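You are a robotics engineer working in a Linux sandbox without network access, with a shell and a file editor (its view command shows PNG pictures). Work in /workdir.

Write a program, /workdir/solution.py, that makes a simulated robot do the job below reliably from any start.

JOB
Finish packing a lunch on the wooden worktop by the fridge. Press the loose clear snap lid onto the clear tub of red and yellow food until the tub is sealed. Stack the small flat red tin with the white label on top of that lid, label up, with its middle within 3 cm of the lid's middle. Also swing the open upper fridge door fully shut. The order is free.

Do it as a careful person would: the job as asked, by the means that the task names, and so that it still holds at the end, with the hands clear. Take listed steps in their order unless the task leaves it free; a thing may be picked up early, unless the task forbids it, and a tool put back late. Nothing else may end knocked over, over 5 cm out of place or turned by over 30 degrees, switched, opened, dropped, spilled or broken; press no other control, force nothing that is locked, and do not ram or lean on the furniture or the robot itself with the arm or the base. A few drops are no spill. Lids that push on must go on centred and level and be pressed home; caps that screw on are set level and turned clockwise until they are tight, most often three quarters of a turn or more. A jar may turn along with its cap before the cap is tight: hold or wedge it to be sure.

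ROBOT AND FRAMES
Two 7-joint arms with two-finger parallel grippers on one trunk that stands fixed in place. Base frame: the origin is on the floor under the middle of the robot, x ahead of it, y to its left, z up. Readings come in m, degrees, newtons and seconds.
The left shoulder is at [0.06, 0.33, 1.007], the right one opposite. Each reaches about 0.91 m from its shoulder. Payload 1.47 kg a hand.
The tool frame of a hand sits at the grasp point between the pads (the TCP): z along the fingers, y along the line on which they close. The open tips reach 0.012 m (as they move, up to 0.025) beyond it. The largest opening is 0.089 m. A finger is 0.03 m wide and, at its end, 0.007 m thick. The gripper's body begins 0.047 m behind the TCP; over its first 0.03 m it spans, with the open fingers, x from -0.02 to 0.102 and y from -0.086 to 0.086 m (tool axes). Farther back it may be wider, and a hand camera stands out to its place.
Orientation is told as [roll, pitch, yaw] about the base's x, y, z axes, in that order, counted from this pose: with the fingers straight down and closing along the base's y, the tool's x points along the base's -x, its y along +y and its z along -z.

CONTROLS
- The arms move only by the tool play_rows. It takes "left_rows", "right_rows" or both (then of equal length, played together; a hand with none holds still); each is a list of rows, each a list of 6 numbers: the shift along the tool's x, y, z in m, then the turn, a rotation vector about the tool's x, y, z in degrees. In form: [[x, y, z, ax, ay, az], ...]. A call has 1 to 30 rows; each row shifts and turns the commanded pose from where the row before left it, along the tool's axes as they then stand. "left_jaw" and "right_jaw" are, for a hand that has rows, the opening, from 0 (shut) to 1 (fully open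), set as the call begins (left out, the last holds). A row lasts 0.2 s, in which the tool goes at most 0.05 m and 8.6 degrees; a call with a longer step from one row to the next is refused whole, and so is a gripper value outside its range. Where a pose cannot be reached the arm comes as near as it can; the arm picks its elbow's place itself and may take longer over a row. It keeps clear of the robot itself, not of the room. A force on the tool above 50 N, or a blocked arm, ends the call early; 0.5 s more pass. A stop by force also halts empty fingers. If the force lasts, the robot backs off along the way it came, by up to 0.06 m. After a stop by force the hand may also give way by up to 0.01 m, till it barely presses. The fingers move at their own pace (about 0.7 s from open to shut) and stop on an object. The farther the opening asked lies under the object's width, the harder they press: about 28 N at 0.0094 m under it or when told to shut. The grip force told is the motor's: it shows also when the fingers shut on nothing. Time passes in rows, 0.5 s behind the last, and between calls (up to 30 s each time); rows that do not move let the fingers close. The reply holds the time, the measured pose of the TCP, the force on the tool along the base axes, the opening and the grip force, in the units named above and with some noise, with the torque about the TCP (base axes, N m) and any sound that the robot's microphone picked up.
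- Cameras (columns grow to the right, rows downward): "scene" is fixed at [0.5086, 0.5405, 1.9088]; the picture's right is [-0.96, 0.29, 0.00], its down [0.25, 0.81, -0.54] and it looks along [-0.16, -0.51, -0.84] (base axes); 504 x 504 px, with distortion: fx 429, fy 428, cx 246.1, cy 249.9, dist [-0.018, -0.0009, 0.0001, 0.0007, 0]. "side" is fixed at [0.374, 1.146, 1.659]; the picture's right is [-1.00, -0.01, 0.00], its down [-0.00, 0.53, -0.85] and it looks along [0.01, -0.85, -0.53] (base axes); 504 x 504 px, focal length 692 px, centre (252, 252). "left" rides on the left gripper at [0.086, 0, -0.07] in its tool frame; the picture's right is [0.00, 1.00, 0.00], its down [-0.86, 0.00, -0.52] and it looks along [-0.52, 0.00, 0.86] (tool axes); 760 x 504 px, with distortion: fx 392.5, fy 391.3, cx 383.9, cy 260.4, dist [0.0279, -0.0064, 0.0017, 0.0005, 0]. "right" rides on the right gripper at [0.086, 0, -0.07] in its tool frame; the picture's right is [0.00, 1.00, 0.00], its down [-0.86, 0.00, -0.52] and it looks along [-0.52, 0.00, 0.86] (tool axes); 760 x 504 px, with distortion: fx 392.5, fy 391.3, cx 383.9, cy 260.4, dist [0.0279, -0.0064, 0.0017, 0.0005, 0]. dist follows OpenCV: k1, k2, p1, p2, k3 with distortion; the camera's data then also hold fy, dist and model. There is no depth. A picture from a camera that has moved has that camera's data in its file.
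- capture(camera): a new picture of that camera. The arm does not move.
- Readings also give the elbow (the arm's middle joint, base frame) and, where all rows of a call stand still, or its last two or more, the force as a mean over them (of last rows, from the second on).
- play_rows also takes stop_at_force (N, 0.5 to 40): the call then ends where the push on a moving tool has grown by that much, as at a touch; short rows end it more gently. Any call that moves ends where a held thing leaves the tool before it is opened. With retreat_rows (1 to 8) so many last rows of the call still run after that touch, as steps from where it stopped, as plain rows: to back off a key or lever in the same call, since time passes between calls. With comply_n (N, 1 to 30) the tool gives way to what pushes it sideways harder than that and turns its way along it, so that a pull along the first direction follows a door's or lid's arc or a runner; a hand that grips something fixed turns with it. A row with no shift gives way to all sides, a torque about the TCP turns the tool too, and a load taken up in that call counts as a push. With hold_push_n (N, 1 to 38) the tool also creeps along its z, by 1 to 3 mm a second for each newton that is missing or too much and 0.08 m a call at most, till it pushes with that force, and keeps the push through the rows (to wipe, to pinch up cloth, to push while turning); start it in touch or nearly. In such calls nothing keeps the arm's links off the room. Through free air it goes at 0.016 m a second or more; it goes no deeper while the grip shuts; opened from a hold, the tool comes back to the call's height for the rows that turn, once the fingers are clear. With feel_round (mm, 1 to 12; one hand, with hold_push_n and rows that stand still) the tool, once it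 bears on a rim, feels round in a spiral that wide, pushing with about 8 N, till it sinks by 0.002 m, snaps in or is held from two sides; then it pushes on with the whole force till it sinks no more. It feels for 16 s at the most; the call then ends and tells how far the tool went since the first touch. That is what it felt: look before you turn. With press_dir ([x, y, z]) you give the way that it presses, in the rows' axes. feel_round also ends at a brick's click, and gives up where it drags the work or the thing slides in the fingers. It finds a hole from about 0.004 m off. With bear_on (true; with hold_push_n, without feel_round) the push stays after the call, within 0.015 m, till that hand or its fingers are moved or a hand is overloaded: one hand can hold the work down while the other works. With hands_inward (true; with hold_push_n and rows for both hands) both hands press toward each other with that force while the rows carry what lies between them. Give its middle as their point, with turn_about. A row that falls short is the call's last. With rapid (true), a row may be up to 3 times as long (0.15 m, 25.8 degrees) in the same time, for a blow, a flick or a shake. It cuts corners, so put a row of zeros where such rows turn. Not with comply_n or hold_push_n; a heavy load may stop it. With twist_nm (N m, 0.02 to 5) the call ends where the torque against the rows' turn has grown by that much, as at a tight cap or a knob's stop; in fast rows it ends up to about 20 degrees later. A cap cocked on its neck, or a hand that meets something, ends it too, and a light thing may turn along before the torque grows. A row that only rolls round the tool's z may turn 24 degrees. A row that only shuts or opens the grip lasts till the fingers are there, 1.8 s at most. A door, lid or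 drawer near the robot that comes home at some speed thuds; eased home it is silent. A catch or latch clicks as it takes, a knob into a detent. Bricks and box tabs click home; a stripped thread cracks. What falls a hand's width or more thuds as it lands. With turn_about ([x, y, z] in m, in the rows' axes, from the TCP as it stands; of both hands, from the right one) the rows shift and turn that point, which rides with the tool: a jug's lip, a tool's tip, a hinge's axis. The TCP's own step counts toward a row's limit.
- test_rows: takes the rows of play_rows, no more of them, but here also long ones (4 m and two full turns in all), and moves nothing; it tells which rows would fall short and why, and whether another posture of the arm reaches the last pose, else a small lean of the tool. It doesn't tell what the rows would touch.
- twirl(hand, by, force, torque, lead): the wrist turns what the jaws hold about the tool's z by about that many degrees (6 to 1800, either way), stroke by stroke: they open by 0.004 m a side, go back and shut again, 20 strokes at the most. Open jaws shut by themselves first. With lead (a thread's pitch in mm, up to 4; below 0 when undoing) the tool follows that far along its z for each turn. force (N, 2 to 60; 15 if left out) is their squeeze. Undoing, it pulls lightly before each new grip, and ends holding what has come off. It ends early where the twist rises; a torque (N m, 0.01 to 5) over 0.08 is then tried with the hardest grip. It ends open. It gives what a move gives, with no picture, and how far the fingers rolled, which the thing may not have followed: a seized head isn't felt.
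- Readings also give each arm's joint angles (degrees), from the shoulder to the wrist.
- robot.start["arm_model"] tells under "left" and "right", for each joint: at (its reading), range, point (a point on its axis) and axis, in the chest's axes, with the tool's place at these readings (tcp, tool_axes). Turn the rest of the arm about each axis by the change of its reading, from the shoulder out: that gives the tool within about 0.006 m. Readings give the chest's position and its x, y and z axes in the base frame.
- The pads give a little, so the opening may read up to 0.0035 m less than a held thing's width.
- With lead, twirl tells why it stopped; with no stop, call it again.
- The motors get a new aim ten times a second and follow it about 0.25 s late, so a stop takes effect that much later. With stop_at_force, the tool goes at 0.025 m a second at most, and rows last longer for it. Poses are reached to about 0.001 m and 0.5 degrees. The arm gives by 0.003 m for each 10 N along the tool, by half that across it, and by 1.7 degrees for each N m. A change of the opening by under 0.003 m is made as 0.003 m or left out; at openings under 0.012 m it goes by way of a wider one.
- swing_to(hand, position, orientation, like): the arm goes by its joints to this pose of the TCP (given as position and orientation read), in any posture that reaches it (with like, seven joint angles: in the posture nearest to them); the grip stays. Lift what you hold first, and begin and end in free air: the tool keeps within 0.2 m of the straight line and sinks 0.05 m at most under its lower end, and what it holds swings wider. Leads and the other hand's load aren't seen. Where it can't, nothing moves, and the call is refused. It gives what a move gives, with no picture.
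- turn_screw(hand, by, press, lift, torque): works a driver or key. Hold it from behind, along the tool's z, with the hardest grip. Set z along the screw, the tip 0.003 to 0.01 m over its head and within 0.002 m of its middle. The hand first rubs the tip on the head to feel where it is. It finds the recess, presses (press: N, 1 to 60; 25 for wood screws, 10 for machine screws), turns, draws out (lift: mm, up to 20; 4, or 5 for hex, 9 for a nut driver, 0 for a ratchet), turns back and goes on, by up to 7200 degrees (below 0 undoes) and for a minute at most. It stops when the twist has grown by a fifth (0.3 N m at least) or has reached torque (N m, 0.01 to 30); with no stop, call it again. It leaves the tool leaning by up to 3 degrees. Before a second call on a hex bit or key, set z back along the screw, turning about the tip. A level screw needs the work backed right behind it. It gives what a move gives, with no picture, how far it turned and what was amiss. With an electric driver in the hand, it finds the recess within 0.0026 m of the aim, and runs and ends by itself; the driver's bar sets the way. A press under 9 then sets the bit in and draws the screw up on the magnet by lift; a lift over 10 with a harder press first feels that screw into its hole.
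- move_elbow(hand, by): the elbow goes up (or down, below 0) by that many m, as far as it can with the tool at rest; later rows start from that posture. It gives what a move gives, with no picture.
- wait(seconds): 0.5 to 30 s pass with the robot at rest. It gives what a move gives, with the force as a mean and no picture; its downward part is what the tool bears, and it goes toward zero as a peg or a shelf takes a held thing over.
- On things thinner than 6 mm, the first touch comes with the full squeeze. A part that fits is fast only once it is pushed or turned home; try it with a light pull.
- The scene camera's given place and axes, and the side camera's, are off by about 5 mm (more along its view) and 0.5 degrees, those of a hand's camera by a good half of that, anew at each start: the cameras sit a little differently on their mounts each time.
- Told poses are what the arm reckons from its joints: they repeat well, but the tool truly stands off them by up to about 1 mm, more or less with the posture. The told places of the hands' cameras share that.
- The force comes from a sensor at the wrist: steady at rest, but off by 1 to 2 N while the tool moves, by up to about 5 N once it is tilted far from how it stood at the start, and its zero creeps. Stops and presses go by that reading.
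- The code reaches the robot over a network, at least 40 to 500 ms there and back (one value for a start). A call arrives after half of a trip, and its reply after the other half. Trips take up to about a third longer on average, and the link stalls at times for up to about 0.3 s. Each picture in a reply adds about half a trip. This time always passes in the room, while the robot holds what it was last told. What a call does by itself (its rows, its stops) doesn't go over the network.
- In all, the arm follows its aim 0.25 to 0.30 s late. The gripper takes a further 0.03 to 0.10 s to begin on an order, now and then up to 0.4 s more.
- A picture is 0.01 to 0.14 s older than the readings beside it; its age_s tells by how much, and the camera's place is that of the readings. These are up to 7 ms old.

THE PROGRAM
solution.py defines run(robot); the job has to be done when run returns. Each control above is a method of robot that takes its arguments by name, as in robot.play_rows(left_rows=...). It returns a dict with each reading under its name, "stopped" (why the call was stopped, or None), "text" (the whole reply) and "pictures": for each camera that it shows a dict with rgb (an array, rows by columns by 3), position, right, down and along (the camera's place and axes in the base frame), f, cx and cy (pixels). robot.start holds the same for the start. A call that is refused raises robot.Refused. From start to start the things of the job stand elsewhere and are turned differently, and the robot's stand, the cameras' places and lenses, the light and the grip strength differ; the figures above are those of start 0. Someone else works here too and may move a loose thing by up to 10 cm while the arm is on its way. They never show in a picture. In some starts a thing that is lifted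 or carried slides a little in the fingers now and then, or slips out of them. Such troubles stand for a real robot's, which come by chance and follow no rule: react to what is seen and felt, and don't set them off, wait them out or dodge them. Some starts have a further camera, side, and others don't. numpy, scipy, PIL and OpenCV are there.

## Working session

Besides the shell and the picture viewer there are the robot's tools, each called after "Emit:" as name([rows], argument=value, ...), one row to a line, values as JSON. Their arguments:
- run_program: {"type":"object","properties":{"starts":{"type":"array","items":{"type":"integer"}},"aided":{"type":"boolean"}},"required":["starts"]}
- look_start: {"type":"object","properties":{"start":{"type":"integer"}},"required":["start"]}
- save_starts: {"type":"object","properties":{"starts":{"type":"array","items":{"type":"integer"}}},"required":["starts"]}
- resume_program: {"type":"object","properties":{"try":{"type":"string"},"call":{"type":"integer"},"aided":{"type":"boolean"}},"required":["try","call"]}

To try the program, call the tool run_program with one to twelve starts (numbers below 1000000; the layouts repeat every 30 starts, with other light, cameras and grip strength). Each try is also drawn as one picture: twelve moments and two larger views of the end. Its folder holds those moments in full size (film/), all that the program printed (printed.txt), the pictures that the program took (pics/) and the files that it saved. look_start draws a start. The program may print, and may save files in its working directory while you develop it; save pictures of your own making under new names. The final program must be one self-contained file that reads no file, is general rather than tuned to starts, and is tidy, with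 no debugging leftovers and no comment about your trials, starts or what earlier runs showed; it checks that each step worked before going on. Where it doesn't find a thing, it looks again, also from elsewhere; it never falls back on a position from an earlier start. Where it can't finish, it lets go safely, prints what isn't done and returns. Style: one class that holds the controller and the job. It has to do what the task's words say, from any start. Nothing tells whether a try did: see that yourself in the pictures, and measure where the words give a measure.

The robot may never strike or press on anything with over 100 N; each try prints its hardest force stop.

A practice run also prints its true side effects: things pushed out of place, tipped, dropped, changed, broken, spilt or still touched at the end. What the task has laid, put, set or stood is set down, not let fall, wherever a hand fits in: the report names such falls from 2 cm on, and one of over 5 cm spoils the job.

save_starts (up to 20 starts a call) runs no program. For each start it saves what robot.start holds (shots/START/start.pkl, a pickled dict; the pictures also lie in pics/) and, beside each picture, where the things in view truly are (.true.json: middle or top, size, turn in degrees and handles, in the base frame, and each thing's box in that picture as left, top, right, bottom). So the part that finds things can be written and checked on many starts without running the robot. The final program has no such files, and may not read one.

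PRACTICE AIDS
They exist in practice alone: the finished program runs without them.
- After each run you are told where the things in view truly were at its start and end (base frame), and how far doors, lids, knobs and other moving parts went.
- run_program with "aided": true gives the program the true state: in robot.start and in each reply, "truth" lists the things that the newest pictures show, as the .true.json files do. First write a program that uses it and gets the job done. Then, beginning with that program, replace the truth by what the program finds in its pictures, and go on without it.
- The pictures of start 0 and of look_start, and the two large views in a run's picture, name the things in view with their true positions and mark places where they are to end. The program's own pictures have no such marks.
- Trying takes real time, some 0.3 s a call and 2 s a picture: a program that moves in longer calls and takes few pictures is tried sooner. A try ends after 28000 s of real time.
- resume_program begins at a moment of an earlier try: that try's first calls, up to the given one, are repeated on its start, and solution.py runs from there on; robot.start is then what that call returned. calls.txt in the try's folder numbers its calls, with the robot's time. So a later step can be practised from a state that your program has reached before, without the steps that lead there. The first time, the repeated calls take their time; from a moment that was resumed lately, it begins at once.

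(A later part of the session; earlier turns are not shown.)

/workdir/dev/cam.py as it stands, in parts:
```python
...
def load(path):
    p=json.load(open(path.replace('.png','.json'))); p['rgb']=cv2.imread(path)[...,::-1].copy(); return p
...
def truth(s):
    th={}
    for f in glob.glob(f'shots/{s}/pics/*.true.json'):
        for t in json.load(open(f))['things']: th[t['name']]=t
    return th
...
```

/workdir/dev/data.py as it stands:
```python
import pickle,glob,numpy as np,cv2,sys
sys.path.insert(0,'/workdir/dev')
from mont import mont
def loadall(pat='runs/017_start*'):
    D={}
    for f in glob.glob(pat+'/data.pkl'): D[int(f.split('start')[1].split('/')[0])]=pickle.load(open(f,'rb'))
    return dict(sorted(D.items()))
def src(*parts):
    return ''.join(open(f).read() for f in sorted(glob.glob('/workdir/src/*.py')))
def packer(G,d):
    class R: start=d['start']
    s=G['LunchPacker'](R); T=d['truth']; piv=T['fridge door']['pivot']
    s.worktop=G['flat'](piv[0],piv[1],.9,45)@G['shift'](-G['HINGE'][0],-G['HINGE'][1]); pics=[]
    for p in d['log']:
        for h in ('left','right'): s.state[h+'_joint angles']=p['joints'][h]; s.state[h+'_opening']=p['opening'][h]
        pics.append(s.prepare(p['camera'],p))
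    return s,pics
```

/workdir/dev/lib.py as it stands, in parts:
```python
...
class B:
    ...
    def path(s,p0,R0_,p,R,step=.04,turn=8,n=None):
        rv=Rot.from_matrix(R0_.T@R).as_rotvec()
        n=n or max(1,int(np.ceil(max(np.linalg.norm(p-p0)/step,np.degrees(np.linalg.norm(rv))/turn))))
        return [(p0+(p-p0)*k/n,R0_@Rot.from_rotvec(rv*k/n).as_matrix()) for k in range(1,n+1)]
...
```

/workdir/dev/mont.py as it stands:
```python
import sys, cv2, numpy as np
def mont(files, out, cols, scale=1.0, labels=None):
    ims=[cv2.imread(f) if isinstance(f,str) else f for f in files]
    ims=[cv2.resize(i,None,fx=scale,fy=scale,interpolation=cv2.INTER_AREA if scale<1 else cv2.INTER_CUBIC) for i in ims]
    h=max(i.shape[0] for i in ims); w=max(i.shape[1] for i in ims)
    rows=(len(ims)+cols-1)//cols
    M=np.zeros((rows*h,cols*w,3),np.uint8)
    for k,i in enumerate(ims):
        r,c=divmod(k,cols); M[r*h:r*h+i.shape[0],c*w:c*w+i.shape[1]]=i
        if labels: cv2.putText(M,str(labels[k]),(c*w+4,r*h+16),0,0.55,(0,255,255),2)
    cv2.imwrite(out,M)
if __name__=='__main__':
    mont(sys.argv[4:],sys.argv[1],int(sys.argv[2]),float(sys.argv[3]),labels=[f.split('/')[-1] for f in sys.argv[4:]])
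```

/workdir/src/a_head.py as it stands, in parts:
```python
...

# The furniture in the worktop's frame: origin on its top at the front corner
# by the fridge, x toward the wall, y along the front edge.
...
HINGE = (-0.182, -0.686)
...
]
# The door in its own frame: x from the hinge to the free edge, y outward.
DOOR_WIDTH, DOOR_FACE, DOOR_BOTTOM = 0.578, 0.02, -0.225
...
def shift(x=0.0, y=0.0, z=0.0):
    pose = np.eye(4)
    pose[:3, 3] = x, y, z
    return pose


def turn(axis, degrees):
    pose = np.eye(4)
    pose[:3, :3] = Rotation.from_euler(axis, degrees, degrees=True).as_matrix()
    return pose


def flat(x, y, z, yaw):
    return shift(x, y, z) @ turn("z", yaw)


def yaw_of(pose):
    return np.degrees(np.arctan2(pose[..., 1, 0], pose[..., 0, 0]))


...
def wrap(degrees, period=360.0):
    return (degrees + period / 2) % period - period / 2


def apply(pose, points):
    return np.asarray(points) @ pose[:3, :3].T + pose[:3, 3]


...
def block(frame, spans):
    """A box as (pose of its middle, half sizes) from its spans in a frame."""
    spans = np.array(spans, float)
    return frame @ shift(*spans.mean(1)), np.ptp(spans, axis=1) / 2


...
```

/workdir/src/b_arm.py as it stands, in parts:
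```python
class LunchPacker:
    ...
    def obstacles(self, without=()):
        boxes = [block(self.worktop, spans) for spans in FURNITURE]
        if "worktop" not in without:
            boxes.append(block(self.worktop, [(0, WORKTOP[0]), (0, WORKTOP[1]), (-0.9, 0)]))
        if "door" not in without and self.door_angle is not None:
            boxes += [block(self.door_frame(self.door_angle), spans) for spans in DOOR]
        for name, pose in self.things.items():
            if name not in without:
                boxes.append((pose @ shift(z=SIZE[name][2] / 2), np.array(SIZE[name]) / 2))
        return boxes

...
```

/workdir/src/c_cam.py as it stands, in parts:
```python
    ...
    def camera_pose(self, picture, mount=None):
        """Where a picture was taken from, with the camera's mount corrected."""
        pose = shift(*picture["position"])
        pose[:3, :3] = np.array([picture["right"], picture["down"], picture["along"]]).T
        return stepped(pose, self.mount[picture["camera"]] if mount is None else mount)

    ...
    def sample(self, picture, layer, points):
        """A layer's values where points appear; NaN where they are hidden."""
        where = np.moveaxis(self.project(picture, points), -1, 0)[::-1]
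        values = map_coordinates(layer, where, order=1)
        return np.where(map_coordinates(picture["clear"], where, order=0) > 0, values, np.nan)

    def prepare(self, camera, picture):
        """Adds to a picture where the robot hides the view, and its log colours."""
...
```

View /workdir/v/a.png

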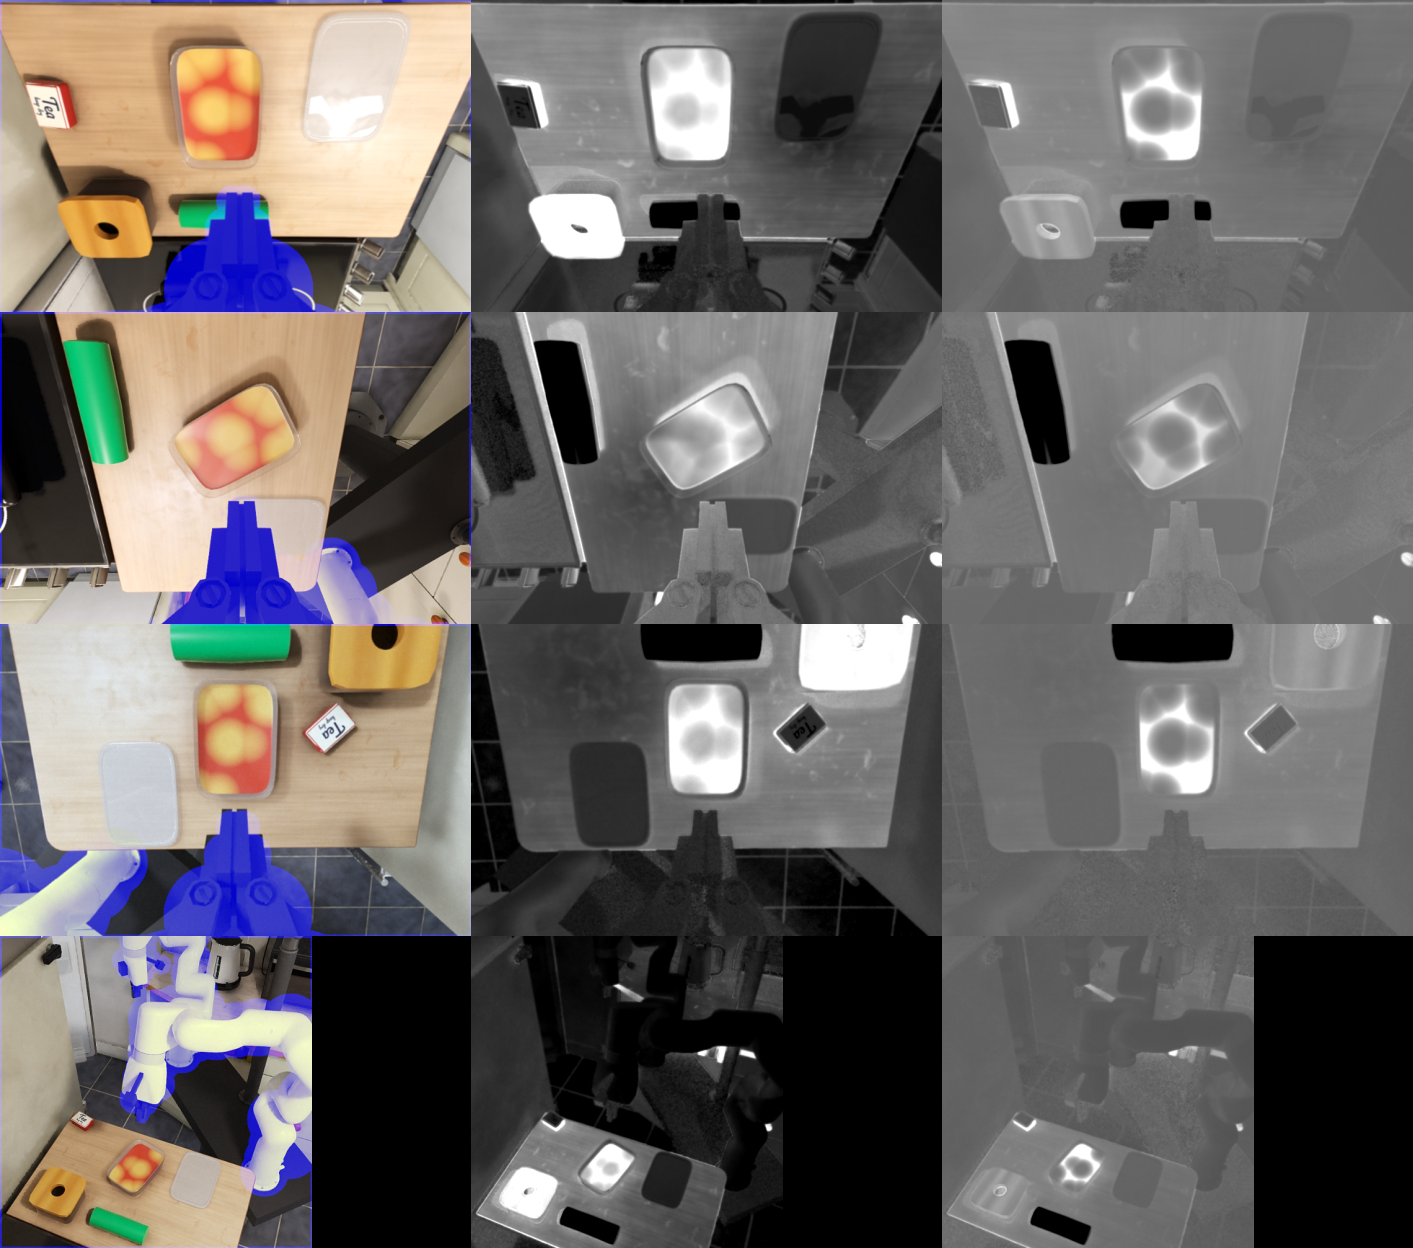

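```bash
cd /workdir; python3 - <<'EOF'
s=open('src/a_head.py').read()
s=s.replace('''# The furniture in''','''# What the cameras look for: half length and half width of an outline, its
# corner radius, its lowest and highest level above the thing's foot, and the
# mix of log red, green and blue that is greater inside it than around it.
WARM, PALE, GREEN = (1, 0, -1), (-1, 0, 1), (-1, 1, 0)
OUTLINE = {
    "worktop": (0.205, 0.325, 0.03, 0.0, 0.0, WARM),
    "lid": (0.090, 0.062, 0.03, 0.001, 0.008, PALE),
    "tub": (0.079, 0.0525, 0.025, 0.040, 0.040, WARM),       # the food's surface
    "tin": (0.031, 0.021, 0.005, 0.026, 0.026, PALE),        # the label
    "roll": (0.080, 0.025, 0.008, 0.022, 0.03, GREEN),
    "caddy": (0.064, 0.064, 0.025, 0.068, 0.074, WARM),      # its lid
}

# The furniture in''')
open('src/a_head.py','w').write(s)
EOF
cat > src/d_see.py <<'EOF'
    # -------------------------------------------------------------- seeing

    @staticmethod
    def layer(picture, mix):
        if mix not in picture:
            picture[mix] = picture["log"] @ np.array(mix, np.float32)
        return picture[mix]

    def search(self, name, pictures, middle, reach, cell=0.003):
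        """The pose near `middle` at which an outline fits best, and how well (0 to 1)."""
        length, width, corner, _, level, mix = OUTLINE[name]
        rim = int(np.hypot(length, width) / cell) + 5
        span = np.arange(-rim - int(reach / cell), rim + int(reach / cell) + 1) * cell
        grid = np.stack(np.meshgrid(span, span, [level]), -1)[:, :, 0] + middle
        slopes, seen = 0, 0
        for picture in pictures:
            values = self.sample(picture, self.layer(picture, mix), grid)
            slope = np.stack(np.gradient(cv2.GaussianBlur(values, (3, 3), 0))[::-1], -1)
            valid = np.isfinite(slope).all(-1, keepdims=True)
            slope = np.where(valid, slope, 0)
            size = np.linalg.norm(slope, axis=-1, keepdims=True)
            slopes = slopes + slope * size / (size ** 2 + 0.02 ** 2)
            seen = seen + valid
        slopes = (slopes / np.maximum(seen, 1)).astype(np.float32)
        near = np.stack(np.meshgrid(*[np.arange(-rim, rim + 1) * cell] * 2), -1)
        best = (-1.0, None)
        for yaw in np.arange(0, 180, np.degrees(1.5 / rim)):
            out = np.abs(near @ turn("z", yaw)[:2, :2]) - [length - corner, width - corner]
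            distance = np.linalg.norm(np.maximum(out, 0), axis=-1) + np.minimum(out.max(-1), 0) - corner
            kernel = np.stack(np.gradient(np.tanh(-distance / cell))[::-1], -1).astype(np.float32)
            scores = cv2.matchTemplate(slopes, kernel, cv2.TM_CCORR) / np.linalg.norm(kernel, axis=-1).sum()
            _, score, _, (column, row) = cv2.minMaxLoc(scores)
            if score > best[0]:
                best = (score, flat(*grid[row + rim, column + rim, :2], middle[2], yaw))
        return best[1], best[0]

    def edges(self, name, pose, picture, reach):
        """Rays to the outline's straight sides as they appear, and those sides' normals."""
        length, width, corner, low, high, mix = OUTLINE[name]
        along = np.linspace(-1, 1, 25)
        points = np.concatenate([np.c_[0 * along + side * length, along * (width - corner)] for side in (-1, 1)]
                                + [np.c_[along * (length - corner), 0 * along + side * width] for side in (-1, 1)])
        normals = np.repeat([[-1.0, 0, 0], [1, 0, 0], [0, -1, 0], [0, 1, 0]], len(along), 0)
        points = np.c_[points, np.full(len(points), high)]
        eye = apply(np.linalg.inv(pose), self.camera_pose(picture)[:3, 3]) - points
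        facing = (eye * normals).sum(1) / eye[:, 2]
        points[facing > 0, 2] = low
        offsets = np.arange(-reach, reach, 0.0004)
        lines = apply(pose, points[:, None] + offsets[:, None] * normals[:, None])
        fall = -np.gradient(self.sample(picture, self.layer(picture, mix), lines), axis=1)
        usable = np.isfinite(fall).all(1) & (eye[:, 2] > 0.03)
        if name == "tub":
            usable &= facing < 0.1
        fall = np.nan_to_num(fall)
        peak = fall.argmax(1)
        weight = np.maximum(fall - 0.5 * fall.max(1, keepdims=True), 0)
        weight *= np.abs(np.arange(len(offsets)) - peak[:, None]) <= 5
        usable &= (fall.max(1) > 0.008) & (peak > 1) & (peak < len(offsets) - 2)
        found = points + (weight @ offsets / np.maximum(weight.sum(1), 1e-9))[:, None] * normals
        rays = apply(np.linalg.inv(self.camera_pose(picture)) @ pose, found[usable])
        return rays, normals[usable], points[usable]

    def refine(self, poses, pictures, calibrate=None):
        """Fits the outlines of several things to the pictures, and one camera's mount with them.

        Returns their poses and, for each, the share of its outline that was confirmed.
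        """
        names, poses = list(poses), dict(poses)
        for reach in (0.012, 0.006, 0.0035):
            found = [(k, picture, *self.edges(name, poses[name], picture, reach))
                     for k, name in enumerate(names) for picture in pictures]

            def misfits(values):
                moves = values[6:].reshape(-1, 4)
                inverse = [np.linalg.inv(poses[name] @ flat(x, y, 0, yaw)) for name, (x, y, yaw, _) in zip(names, moves)]
                gaps = []
                for k, picture, rays, normals, points in found:
                    eye = inverse[k] @ self.camera_pose(picture, values[:6] if picture["camera"] == calibrate else None)
                    sight = rays @ eye[:3, :3].T
                    hits = eye[:3, 3] + sight * ((points[:, 2] - eye[2, 3]) / sight[:, 2])[:, None]
                    gaps.append(((hits - points) * normals).sum(1) - moves[k, 3])
                return gaps

            def residuals(values):
                gaps = np.concatenate(misfits(values)) / (reach / 7)
                prior = np.r_[[0.003] * 3, [0.35] * 3, [0.02, 0.02, 10, 0.0005] * len(names)]
                return np.r_[0.4 * np.sign(gaps) * np.sqrt(np.log1p(gaps ** 2)), values / prior]

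            first = np.r_[self.mount.get(calibrate, np.zeros(6)), np.zeros(4 * len(names))]
            values = least_squares(residuals, first, x_scale="jac", max_nfev=15).x
            gaps = misfits(values)
            for name, (x, y, yaw, _) in zip(names, values[6:].reshape(-1, 4)):
                poses[name] = poses[name] @ flat(x, y, 0, yaw)
            if calibrate:
                self.mount[calibrate] = values[:6]
        confirmed = {name: set() for name in names}
        for (k, _, _, _, points), gap in zip(found, gaps):
            confirmed[names[k]] |= {tuple(point[:2]) for point in points[np.abs(gap) < 0.0012]}
        self.debug = (names, found, gaps, values)
        return poses, {name: len(points) / 100 for name, points in confirmed.items()}

EOF
cat > dev/t2.py <<'EOF'
import sys,time; sys.path.insert(0,'dev')
from data import *
from cam import truth
G={}; exec(src(),G); globals().update({k:v for k,v in G.items() if k[0]!='_'})
np.set_printoptions(precision=3,suppress=True,linewidth=200)
TN={'lid':'lid','tub':'food tub','tin':'tea tin','roll':'bin bag roll','caddy':'caddy lid'}
def err(p,t,per=180): return '%5.1f %5.1f %5.1f'%(*(1000*(p[:2,3]-t['centre'][:2])),wrap(yaw_of(p)-t['yaw'],per))
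if __name__=='__main__':
  for st in range(0,40,int(sys.argv[1])):
    class R: start=pickle.load(open(f'shots/{st}/start.pkl','rb'))
    s=LunchPacker(R); T=truth(st); piv=T['fridge door']['pivot']; W=flat(piv[0],piv[1],.9,45)@shift(-HINGE[0],-HINGE[1])
    pics=[s.prepare('scene',R.start['pictures']['scene'])]; t=time.time()
    p,sc=s.search('worktop',pics,np.array([.5,.1,.9]),.45,.008)
    d=np.linalg.inv(W)@p
    print(st,'%.2f'%sc,d[:2,3],'%.1f'%wrap(yaw_of(d),180),'%.1fs'%(time.time()-t))
EOF
python3 dev/t2.py 1 | paste - - 
```

```text
0 0.55 [0.205 0.317] 0.4 0.5s	1 0.60 [0.2   0.317] 0.4 0.5s
2 0.54 [0.21  0.312] 0.4 0.5s	3 0.50 [0.205 0.312] 2.0 0.5s
4 0.23 [0.42  0.211] -85.5 0.5s	5 0.47 [0.189 0.307] 2.0 0.5s
6 0.44 [0.205 0.306] 2.0 0.5s	7 0.55 [0.205 0.317] 0.4 0.5s
8 0.53 [0.211 0.305] 0.4 0.5s	9 0.46 [0.199 0.312] 0.4 0.5s
10 0.41 [0.21  0.312] -1.2 0.5s	11 0.40 [0.204 0.317] 2.0 0.5s
12 0.40 [0.217 0.322] -1.2 0.5s	13 0.39 [0.205 0.306] -6.1 0.5s
14 0.60 [0.198 0.311] 0.4 0.5s	15 0.54 [0.205 0.324] 2.0 0.6s
16 0.43 [0.199 0.3  ] 2.0 0.5s	17 0.52 [0.199 0.312] 2.0 0.5s
18 0.47 [0.199 0.3  ] 2.0 0.5s	19 0.46 [0.188 0.312] 2.0 0.5s
20 0.24 [-0.005  0.21 ] 88.0 0.5s	21 0.25 [0.001 0.182] 89.6 0.5s
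22 0.55 [0.21  0.312] 0.4 0.5s	23 0.48 [0.221 0.322] 0.4 0.5s
24 0.50 [0.188 0.312] 2.0 0.5s	25 0.49 [0.199 0.312] 2.0 0.5s
26 0.30 [0.205 0.34 ] 2.0 0.5s	27 0.53 [0.21  0.311] 0.4 0.5s
28 0.56 [0.205 0.317] 2.0 0.5s	29 0.49 [0.222 0.312] 0.4 0.5s
30 0.56 [0.205 0.306] 2.0 0.5s	31 0.55 [0.2   0.317] 2.0 0.5s
32 0.45 [0.193 0.306] 2.0 0.5s	33 0.57 [0.205 0.324] 2.0 0.5s
34 0.57 [0.211 0.307] 0.4 0.5s	35 0.40 [0.2   0.307] -1.2 0.5s
36 0.44 [0.21  0.323] 2.0 0.5s	37 0.46 [0.199 0.3  ] 2.0 0.5s
38 0.45 [0.2   0.317] 2.0 0.5s	39 0.52 [0.205 0.295] 2.0 0.5s
```

```bash
cd /workdir; cat > dev/t3.py <<'EOF'
from t2 import *
D=loadall()
def init(s,T): return {n:flat(*T[TN[n]]['centre'][:2],.9,T[TN[n]]['yaw']) for n in ('lid','tub','tin')}
if __name__=='__main__':
  acc={}
  for st,d in D.items():
    s,pics=packer(G,d); T=d['truth']; L=[p for p in pics if p['camera']=='left']; t=time.time()
    P,c=s.refine(init(s,T),L,'left'); names,found,gaps,vals=s.debug
    print(st,s.mount['left']*[1e3,1e3,1e3,1,1,1],'|',' | '.join(err(P[n],T[TN[n]]) for n in P),vals[6:].reshape(-1,4)[:,3]*1e3,'rms %.2f'%(1e3*np.median(np.abs(np.concatenate(gaps)))*1.48),'%.1fs'%(time.time()-t))
    W=s.worktop@shift(.205,.325)
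    for p in L:
        for n,pose in list(P.items())+[('worktop',W)]:
            rays,nor,pts=s.edges(n,pose,p,.004 if n!='worktop' else .03)
            if not len(rays): continue
            loc=apply(np.linalg.inv(pose)@s.camera_pose(p),rays); eye=apply(np.linalg.inv(pose),s.camera_pose(p)[:3,3])-pts
            acc.setdefault(n,[]).append(np.c_[((loc-pts)*nor).sum(1),nor[:,:2],pts[:,:2],(eye*nor).sum(1)/eye[:,2],eye[:,2]])
  pickle.dump(acc,open('v/acc.pkl','wb'))
EOF
cd dev; ln -sfn ../runs runs; ln -sfn ../shots shots; ln -sfn ../v v; python3 t3.py; python3 - <<'EOF'
import pickle,numpy as np
acc=pickle.load(open('v/acc.pkl','rb'))
for n,a in acc.items():
    a=np.concatenate(a); print(n)
    for ax in (0,1):
      if n=='worktop':
        for sg in (-1,1):
            m=a[:,1+ax]==sg; print('  ',ax,sg,np.percentile(a[m,0]*1e3,[10,30,50,70,90]).round(1))
        continue
      m=a[:,1+ax]!=0; b=a[m]; t=np.abs(b[:,4-ax]); 
      print('  axis',ax,'by along',[ '%.2f'%(1e3*np.median(b[(t>=lo*t.max())&(t<=(lo+.25)*t.max()),0])) for lo in (0,.25,.5,.75)],'by facing',['%.2f'%(1e3*np.median(b[(b[:,5]>=lo)&(b[:,5]<lo+.15),0])) if ((b[:,5]>=lo)&(b[:,5]<lo+.15)).sum()>20 else '-' for lo in np.arange(-.75,.7,.15)])
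EOF
```

```text
0 [ 0.331  2.192 -4.4    0.255 -0.156  0.14 ] |  -0.2  -0.7  -0.1 |   1.0   0.4  -0.2 |  -1.7   1.2   0.2 [0.007 0.211 0.295] rms 0.54 0.8s
1 [-0.613  0.87   1.961 -0.34  -0.05   0.613] |  -0.5   1.2  -0.4 |  -0.2   2.7  -0.2 |  -2.2   1.8  -0.8 [-0.392 -0.143 -0.034] rms 0.66 0.7s
3 [ 1.667  0.202 -1.171 -0.408  0.24  -0.103] |  -0.1   0.4   0.3 |   0.7  -0.2   0.6 |  -1.3   3.9   1.0 [-0.817 -0.338  0.319] rms 0.69 0.8s
4 [ 2.83   5.589 -0.824  0.082  0.236 -0.43 ] |  -2.1   0.8   0.3 |  -1.0   1.4   0.8 |  -1.3  -0.6   0.3 [-0.754  0.045 -0.778] rms 0.68 0.7s
6 [ 1.607  1.06  -0.067 -0.178 -0.111  0.259] |  -0.3   0.3  -0.0 |   1.4   0.2   0.5 |  -0.5   0.3   0.1 [-0.028 -0.091 -1.087] rms 0.63 0.7s
8 [ 0.147  2.132 10.205 -0.004  0.318  0.306] |   0.1  -0.1  -0.2 |   0.4   0.2  -0.1 |   0.1   5.3  -0.6 [-0.65  -0.08  -0.755] rms 0.64 0.6s
9 [-0.493  0.555  2.229 -0.429  0.032  0.043] |  -0.4   0.9  -0.2 |   1.0   0.0   0.2 |  -2.6   2.3  -0.4 [-0.311 -0.415  1.17 ] rms 0.73 0.7s
12 [-3.261  0.412  4.658 -0.001  0.468 -0.181] |  -0.4   1.1   0.0 |   1.0   1.1  -0.2 |  -2.2   2.2   0.1 [-0.628 -0.597  0.465] rms 0.71 0.7s
17 [ 0.497 -2.585 -1.146 -0.093 -0.122  0.091] |  -0.8   0.6  -0.0 |   0.8   0.1  -0.4 |  -2.6   1.6   0.2 [ 0.183 -0.152  0.543] rms 0.47 0.7s
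21 [-0.365 -2.741  3.485 -0.563 -0.117  0.136] |   0.1  -0.6   0.1 |   0.9  -0.6   0.4 |  -0.4   0.9   0.7 [-0.478 -0.342 -0.624] rms 0.56 0.7s
25 [-1.825 -1.298 -1.138 -0.187 -0.215  0.041] |  -0.1  -0.2  -0.1 |   1.7  -0.3   0.1 |   0.2   1.9  -0.4 [-0.4   -0.317  0.221] rms 0.55 0.7s
28 [ 0.362 -0.502  2.261  0.227 -0.     0.398] |  -0.7   2.0   0.0 |  -0.1   1.0  -0.6 |  -2.7   1.0   0.2 [-0.027 -0.326  1.19 ] rms 0.68 0.7s
lid
  axis 0 by along ['-0.33', '-0.29', '-0.30', '-0.40'] by facing ['0.02', '-0.03', '-0.37', '-0.35', '-0.55', '-0.41', '-', '-', '-', '-']
  axis 1 by along ['-0.33', '-0.29', '-0.40', '-0.88'] by facing ['-0.65', '-0.62', '-0.27', '0.17', '-', '-', '-1.35', '-2.24', '-1.37', '0.03']
tub
  axis 0 by along ['-0.54', '-0.59', '-0.55', '-0.63'] by facing ['-', '-1.85', '-0.78', '-0.74', '-0.12', '0.71', '-', '-', '-', '-']
  axis 1 by along ['0.36', '0.38', '0.25', '-0.07'] by facing ['-', '-0.79', '-0.28', '0.16', '1.37', '2.46', '-', '-', '-', '-']
tin
  axis 0 by along ['0.16', '0.10', '-0.06', '-0.05'] by facing ['0.30', '0.37', '0.25', '-0.59', '-0.80', '-1.44', '-0.02', '1.29', '1.89', '0.80']
  axis 1 by along ['0.35', '0.36', '0.38', '0.39'] by facing ['1.79', '0.44', '0.12', '-0.03', '0.14', '-0.23', '0.39', '0.66', '0.84', '1.34']
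worktop
   0 -1 [-1.   0.7  1.6  2.1  3. ]
   0 1 [-1.   0.3  1.9  4.8 12.7]
   1 -1 [-7.5  5.7  6.6  7.3  8.7]
   1 1 [-12.9 -11.6 -10.8  -9.6  -8.6]
```

```bash
cd /workdir/dev; cat > t4.py <<'EOF'
from t3 import *
ims=[]
for st,k in ((17,5),(17,7),(28,6)):
    s,pics=packer(G,D[st]); p=pics[k]; print(p['tag'])
    im=p['rgb'][...,::-1][0:400,130:630]; w=s.layer(p,WARM)[0:400,130:630]
    ims+=[im,cv2.cvtColor(np.clip(128+350*(w-np.median(w)),0,255).astype(np.uint8),cv2.COLOR_GRAY2BGR)]
mont(ims[0:2]+ims[2:4],'v/a.png',2,1.5)
EOF
python3 t4.py
```

```text
lid
food tub
lid
```

View /workdir/v/a.png

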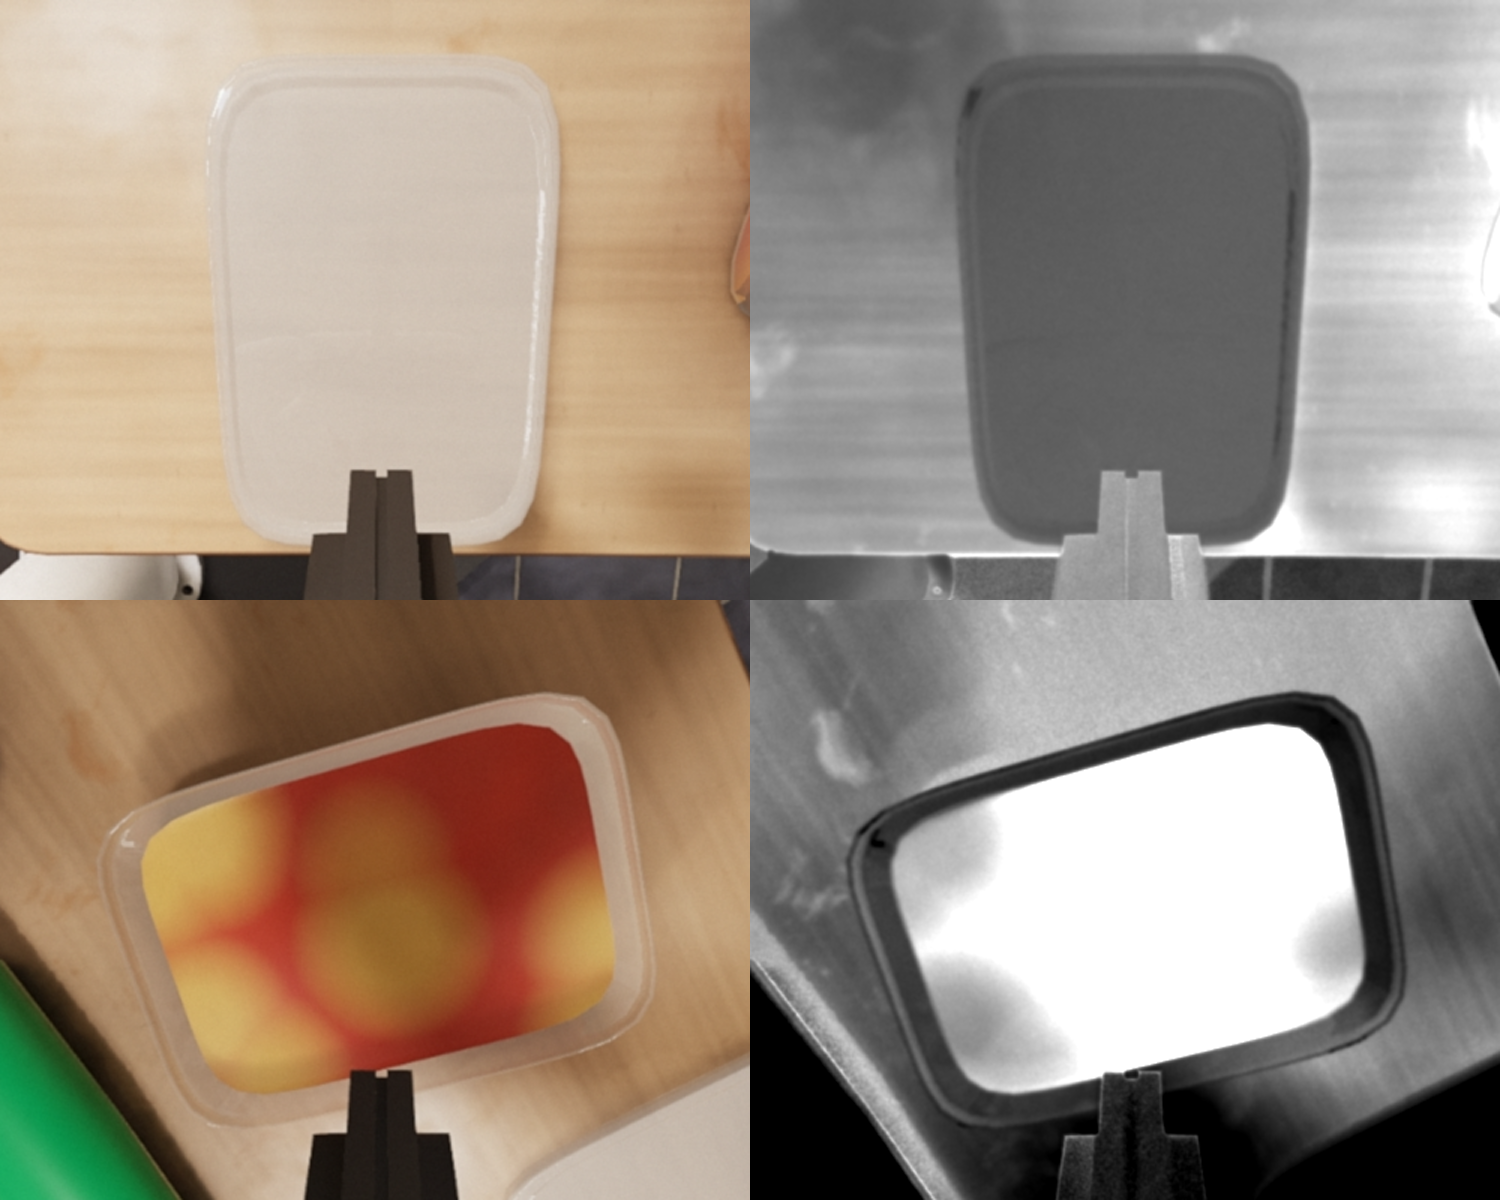

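```bash
cd /workdir/dev; cat > t5.py <<'EOF'
from t3 import *
from scipy.sparse import lil_matrix
O=G['OUTLINE']
O['tub']=(.080,.0545,.025,.035,.035,WARM); O['rim']=(.0855,.059,.03,.050,.052,PALE); O['worktop']=(.2065,.3235,.03,0,0,WARM); O['lid']=(.0895,.0615,.03,.001,.008,PALE)
NM=['lid','tub','rim','tin','worktop']; TN['rim']='food tub'
S={st:packer(G,d) for st,d in D.items()}; P={}
for it in range(3):
    obs=[];x0=[]
    for st,(s,pics) in S.items():
        T=D[st]['truth']; L=[p for p in pics if p['camera']=='left']
        if st not in P: P[st]=init(s,T); P[st]['worktop']=s.worktop@shift(.205,.316)
        P[st].pop('rim',None)
        P[st],c=s.refine(P[st],L,'left'); P[st]['rim']=P[st]['tub']
        obs.append([(k,p,*s.edges(n,P[st][n],p,.003)) for k,n in enumerate(NM) for p in L]); x0+=list(s.mount['left'])+[0]*15
    def res(x,split=False):
        sh=x[:20].reshape(5,4); out=[]
        for i,(st,(s,pics)) in enumerate(S.items()):
            v=x[20+21*i:41+21*i]; r=[]; cams={}
            inv=[np.linalg.inv(P[st][n]@flat(*v[6+3*k:8+3*k],0,v[8+3*k])) for k,n in enumerate(NM)]
            for k,p,rays,nor,pts in obs[i]:
                if id(p) not in cams: cams[id(p)]=s.camera_pose(p,v[:6])
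                eye=inv[k]@cams[id(p)]; sight=rays@eye[:3,:3].T
                lo=(pts[:,2]==O[NM[k]][3])&(O[NM[k]][3]!=O[NM[k]][4])
                z=pts[:,2]+(np.where(lo,sh[k,2],sh[k,3]))
                hits=eye[:3,3]+sight*((z-eye[2,3])/sight[:,2])[:,None]
                g=(((hits-pts)*nor).sum(1)-np.abs(nor[:,:2])@sh[k,:2])/.0004
                r.append(np.sign(g)*np.sqrt(np.log1p(g*g)))
            out.append(np.r_[np.concatenate(r),v[:6]/([.002]*3+[.25]*3)])
        out.append(x[:20]/.005)
        return out if split else np.concatenate(out)
    x0=np.r_[np.zeros(20),x0]; parts=res(x0,True); J=lil_matrix((sum(map(len,parts)),len(x0)),dtype=int); J[:,:20]=1; a=0
    for i,r in enumerate(parts[:-1]): J[a:a+len(r),20+21*i:41+21*i]=1; a+=len(r)
    x=least_squares(res,x0,jac_sparsity=J,x_scale='jac',max_nfev=12).x
    for k,n in enumerate(NM):
        o=list(O[n]); d=x[4*k:4*k+4]; same=o[3]==o[4]; o[0]+=d[0]; o[1]+=d[1]; o[4]+=d[3]; o[3]=o[4] if same else o[3]+d[2]; O[n]=tuple(o)
    print({n:np.round(np.array(O[n][:5])*1e3,2).tolist() for n in NM},np.median(np.abs(res(x))))
for i,(st,(s,pics)) in enumerate(S.items()):
    v=x[20+21*i:41+21*i]; Q={n:P[st][n]@flat(*v[6+3*k:8+3*k],0,v[8+3*k]) for k,n in enumerate(NM)}; T=D[st]['truth']
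    r=np.linalg.inv(Q['tub'])@Q['rim']; w=np.linalg.inv(s.worktop)@Q['worktop']
    print(st,(v[:6]*[1e3,1e3,1e3,1,1,1]).round(1),' | '.join(err(Q[n],T[TN[n]]) for n in ('lid','tub','tin')),'rim',(r[:2,3]*1e3).round(1),'%.1f'%yaw_of(r),'top',w[:2,3].round(4),'%.2f'%yaw_of(w))
EOF
time python3 t5.py
```

```text
{'lid': [89.79, 61.79, 30.0, 6.14, 8.53], 'tub': [80.66, 55.32, 25.0, 30.17, 30.17], 'rim': [86.08, 59.56, 30.0, 52.7, 52.38], 'tin': [30.23, 21.35, 5.0, 25.27, 25.27], 'worktop': [206.27, 323.15, 30.0, -0.46, -0.46]} 0.5610463785947419
{'lid': [89.88, 61.95, 30.0, 7.54, 8.22], 'tub': [80.75, 55.39, 25.0, 29.78, 29.78], 'rim': [86.11, 59.6, 30.0, 53.17, 52.26], 'tin': [30.14, 21.37, 5.0, 25.17, 25.17], 'worktop': [206.31, 323.23, 30.0, -0.68, -0.68]} 0.5503320321110802
{'lid': [89.89, 61.96, 30.0, 7.63, 8.22], 'tub': [80.75, 55.39, 25.0, 29.77, 29.77], 'rim': [86.12, 59.6, 30.0, 53.22, 52.25], 'tin': [30.13, 21.37, 5.0, 25.17, 25.17], 'worktop': [206.31, 323.24, 30.0, -0.69, -0.69]} 0.5217295558775179
0 [ 0.9  1.  -4.1  0.1 -0.2  0.1]   0.2  -1.1  -0.0 |  -0.2  -1.3  -0.3 |  -1.6   0.1   0.1 rim [-0.  -0.1] 0.1 top [0.204 0.315] 0.14
1 [ 0.2  1.2  1.4 -0.1 -0.1  0.3]   0.1   0.6  -0.1 |  -0.0   0.7   0.1 |  -0.6   2.1  -0.8 rim [-0.  0.] -0.1 top [0.206 0.316] 0.02
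3 [ 1.6  1.2 -2.3 -0.2  0.2  0.1]   0.2   0.3   0.2 |   0.6   0.7   0.4 |   0.8   2.8   0.5 rim [-0.2 -0.1] -0.1 top [0.206 0.317] 0.15
4 [ 2.4  1.1  0.3 -0.4  0.3 -0.3]  -0.6   0.5   0.2 |  -0.3   1.1   0.7 |  -1.4  -0.1  -0.1 rim [ 0.3 -0.2] -0.3 top [0.206 0.317] 0.09
6 [ 1.9  0.7  0.4 -0.2 -0.2  0.2]  -0.1   0.1   0.1 |   0.2   0.1   0.6 |   1.2   1.1  -0.2 rim [ 0.1 -0. ] -0.0 top [0.204 0.316] 0.04
8 [0.8 2.  8.7 0.  0.2 0.2]   0.1  -0.6   0.0 |   0.3  -0.0   0.2 |   1.2   2.5  -0.9 rim [0.1 0.2] -0.1 top [0.205 0.316] 0.18
9 [ 1.1 -0.2  2.6 -0.5 -0.1 -0.2]   0.2   0.1   0.1 |   0.3   0.2   0.5 |   0.5   2.1  -0.8 rim [0.2 0. ] -0.1 top [0.205 0.317] 0.12
12 [-2.3  0.1  4.  -0.   0.4 -0.3]   0.0   0.5   0.1 |   0.5   0.4  -0.4 |  -0.8   0.4   0.0 rim [0.1 0.2] -0.1 top [0.206 0.317] 0.13
17 [ 0.5 -3.4 -0.4 -0.2 -0.1  0. ]  -0.6   0.6   0.1 |  -0.2   0.1  -0.3 |  -2.5   0.4   0.1 rim [ 0.1 -0.2] 0.1 top [0.204 0.317] 0.03
21 [-0.1 -2.8  2.9 -0.6 -0.1  0.1]   0.3  -0.9   0.1 |  -0.6  -1.5   0.0 |  -0.4   0.9   0.1 rim [0.1 0.3] -0.1 top [0.204 0.316] 0.12
25 [-1.6 -1.5 -1.7 -0.2 -0.2 -0.1]   0.1  -0.6  -0.0 |   0.2  -1.1   0.1 |   1.4   0.5  -0.2 rim [0.  0.1] -0.1 top [0.204 0.316] 0.06
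28 [ 2.6 -1.3  4.   0.2 -0.2  0.1]   0.1   0.9   0.0 |  -0.3   0.9  -0.4 |  -0.1   1.9   0.3 rim [ 0.1 -0.3] 0.2 top [0.205 0.317] 0.18
real	1m4.567s
user	1m43.236s
sys	0m1.239s
```

```bash
cd /workdir; python3 - <<'EOF'
import re
s=open('src/a_head.py').read()
a=s.index('# What the cameras look for'); b=s.index('# The door in its own frame')
s=s[:a]+'''# What the cameras look for: half length and half width of an outline, its
# corner radius, its level above the thing's foot, and the mix of log red,
# green and blue that is greater inside it than around it.
WARM, PALE, GREEN = (1, 0, -1), (-1, 0, 1), (-1, 1, 0)
OUTLINE = {
    "worktop": (0.2063, 0.3232, 0.03, -0.0007, WARM),
    "lid": (0.0899, 0.0620, 0.03, 0.008, PALE),
    "tub": (0.0807, 0.0554, 0.025, 0.030, WARM),      # the food's surface
    "tin": (0.0301, 0.0214, 0.005, 0.025, PALE),      # the label
    "roll": (0.080, 0.026, 0.008, 0.024, GREEN),
    "caddy": (0.064, 0.064, 0.025, 0.072, WARM),      # its lid
}

# The furniture's spans in the worktop's frame: origin in the middle of its
# top, x from the front edge toward the hob, y away from the fridge.
WORKTOP_HEIGHT = 0.9
WORKTOP = ((-0.207, 0.207), (-0.324, 0.324), (-0.9, 0.0))
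FURNITURE = [
    ((-0.41, 0.4), (-1.07, -0.394), (-0.9, 1.0)),      # fridge
    ((0.20, 0.7), (-0.4, 0.6), (-0.9, 0.14)),          # hob and grill
    ((-1.5, -1.055), (-0.59, 1.2), (0.47, 1.3)),       # wall cupboards
    ((-1.7, -0.955), (-0.59, 1.2), (-0.9, 0.02)),      # counter behind the robot
]
HINGE = (-0.387, -1.0025)
'''+s[b:]
open('src/a_head.py','w').write(s)
s=open('src/b_arm.py').read()
s=s.replace("block(self.worktop, [(0, WORKTOP[0]), (0, WORKTOP[1]), (-0.9, 0)])","block(self.worktop, WORKTOP)")
open('src/b_arm.py','w').write(s)
s=open('src/d_see.py').read()
s=s.replace("length, width, corner, _, level, mix = OUTLINE","length, width, corner, level, mix = OUTLINE").replace("length, width, corner, low, high, mix = OUTLINE","length, width, corner, level, mix = OUTLINE")
s=s.replace("np.full(len(points), high)","np.full(len(points), level)").replace("        points[facing > 0, 2] = low\n","").replace("facing < 0.1","facing < 0.05")
open('src/d_see.py','w').write(s)
s=open('dev/t2.py').read()
s=s.replace("pics=[s.prepare('scene',R.start['pictures']['scene'])]","pics=[s.prepare(c,p) for c,p in R.start['pictures'].items() if c in sys.argv[2]]").replace(",'%.1fs'%(time.time()-t))",")")
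open('dev/t2.py','w').write(s)
EOF
cd dev; python3 t2.py 1 scene,left | paste - - - -
```

```text
0 0.44 [-0.006  0.007] 1.3	1 0.50 [-0.011  0.006] 1.3	2 0.46 [-0.     0.001] -0.4	3 0.38 [ 0.    -0.004] 1.3
4 0.27 [ 0.102 -0.117] -89.5	5 0.44 [-0.016 -0.01 ] 1.3	6 0.33 [ 0.107 -0.118] -87.8	7 0.44 [-0.     0.001] 1.3
8 0.40 [ 0.    -0.005] 1.3	9 0.39 [-0.006 -0.005] 1.3	10 0.33 [-0.113 -0.112] 85.6	11 0.33 [ 0.107 -0.119] -89.5
12 0.30 [-0.011 -0.13 ] 82.3	13 0.35 [-0.017 -0.005] 1.3	14 0.47 [-0.007 -0.005] -0.4	15 0.46 [-0.005  0.002] 1.3
16 0.40 [ 0.107 -0.129] -89.5	17 0.40 [-0.006 -0.005] 1.3	18 0.38 [-0.012 -0.01 ] 2.9	19 0.41 [-0.023  0.001] 1.3
20 0.31 [ 0.107 -0.118] -89.5	21 0.33 [ 0.096 -0.129] 88.9	22 0.39 [-0.108 -0.118] 88.9	23 0.40 [0.016 0.006] 1.3
24 0.40 [-0.017 -0.005] 2.9	25 0.41 [ 0.107 -0.118] -89.5	26 0.28 [ 0.102 -0.112] 88.9	27 0.38 [0.01 0.  ] 1.3
28 0.43 [-0.006 -0.005] 1.3	29 0.41 [ 0.017 -0.005] 1.3	30 0.42 [-0.   -0.01] 1.3	31 0.42 [ 0.017 -0.011] -7.0
32 0.41 [-0.012  0.001] 2.9	33 0.48 [-0.005  0.002] 1.3	34 0.43 [ 0.    -0.004] -0.4	35 0.31 [ 0.   -0.14] 82.3
36 0.30 [-0.017  0.007] -2.0	37 0.39 [ 0.107 -0.129] -89.5	38 0.39 [-0.005  0.   ] 1.3	39 0.36 [-0.006 -0.016] 1.3
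```

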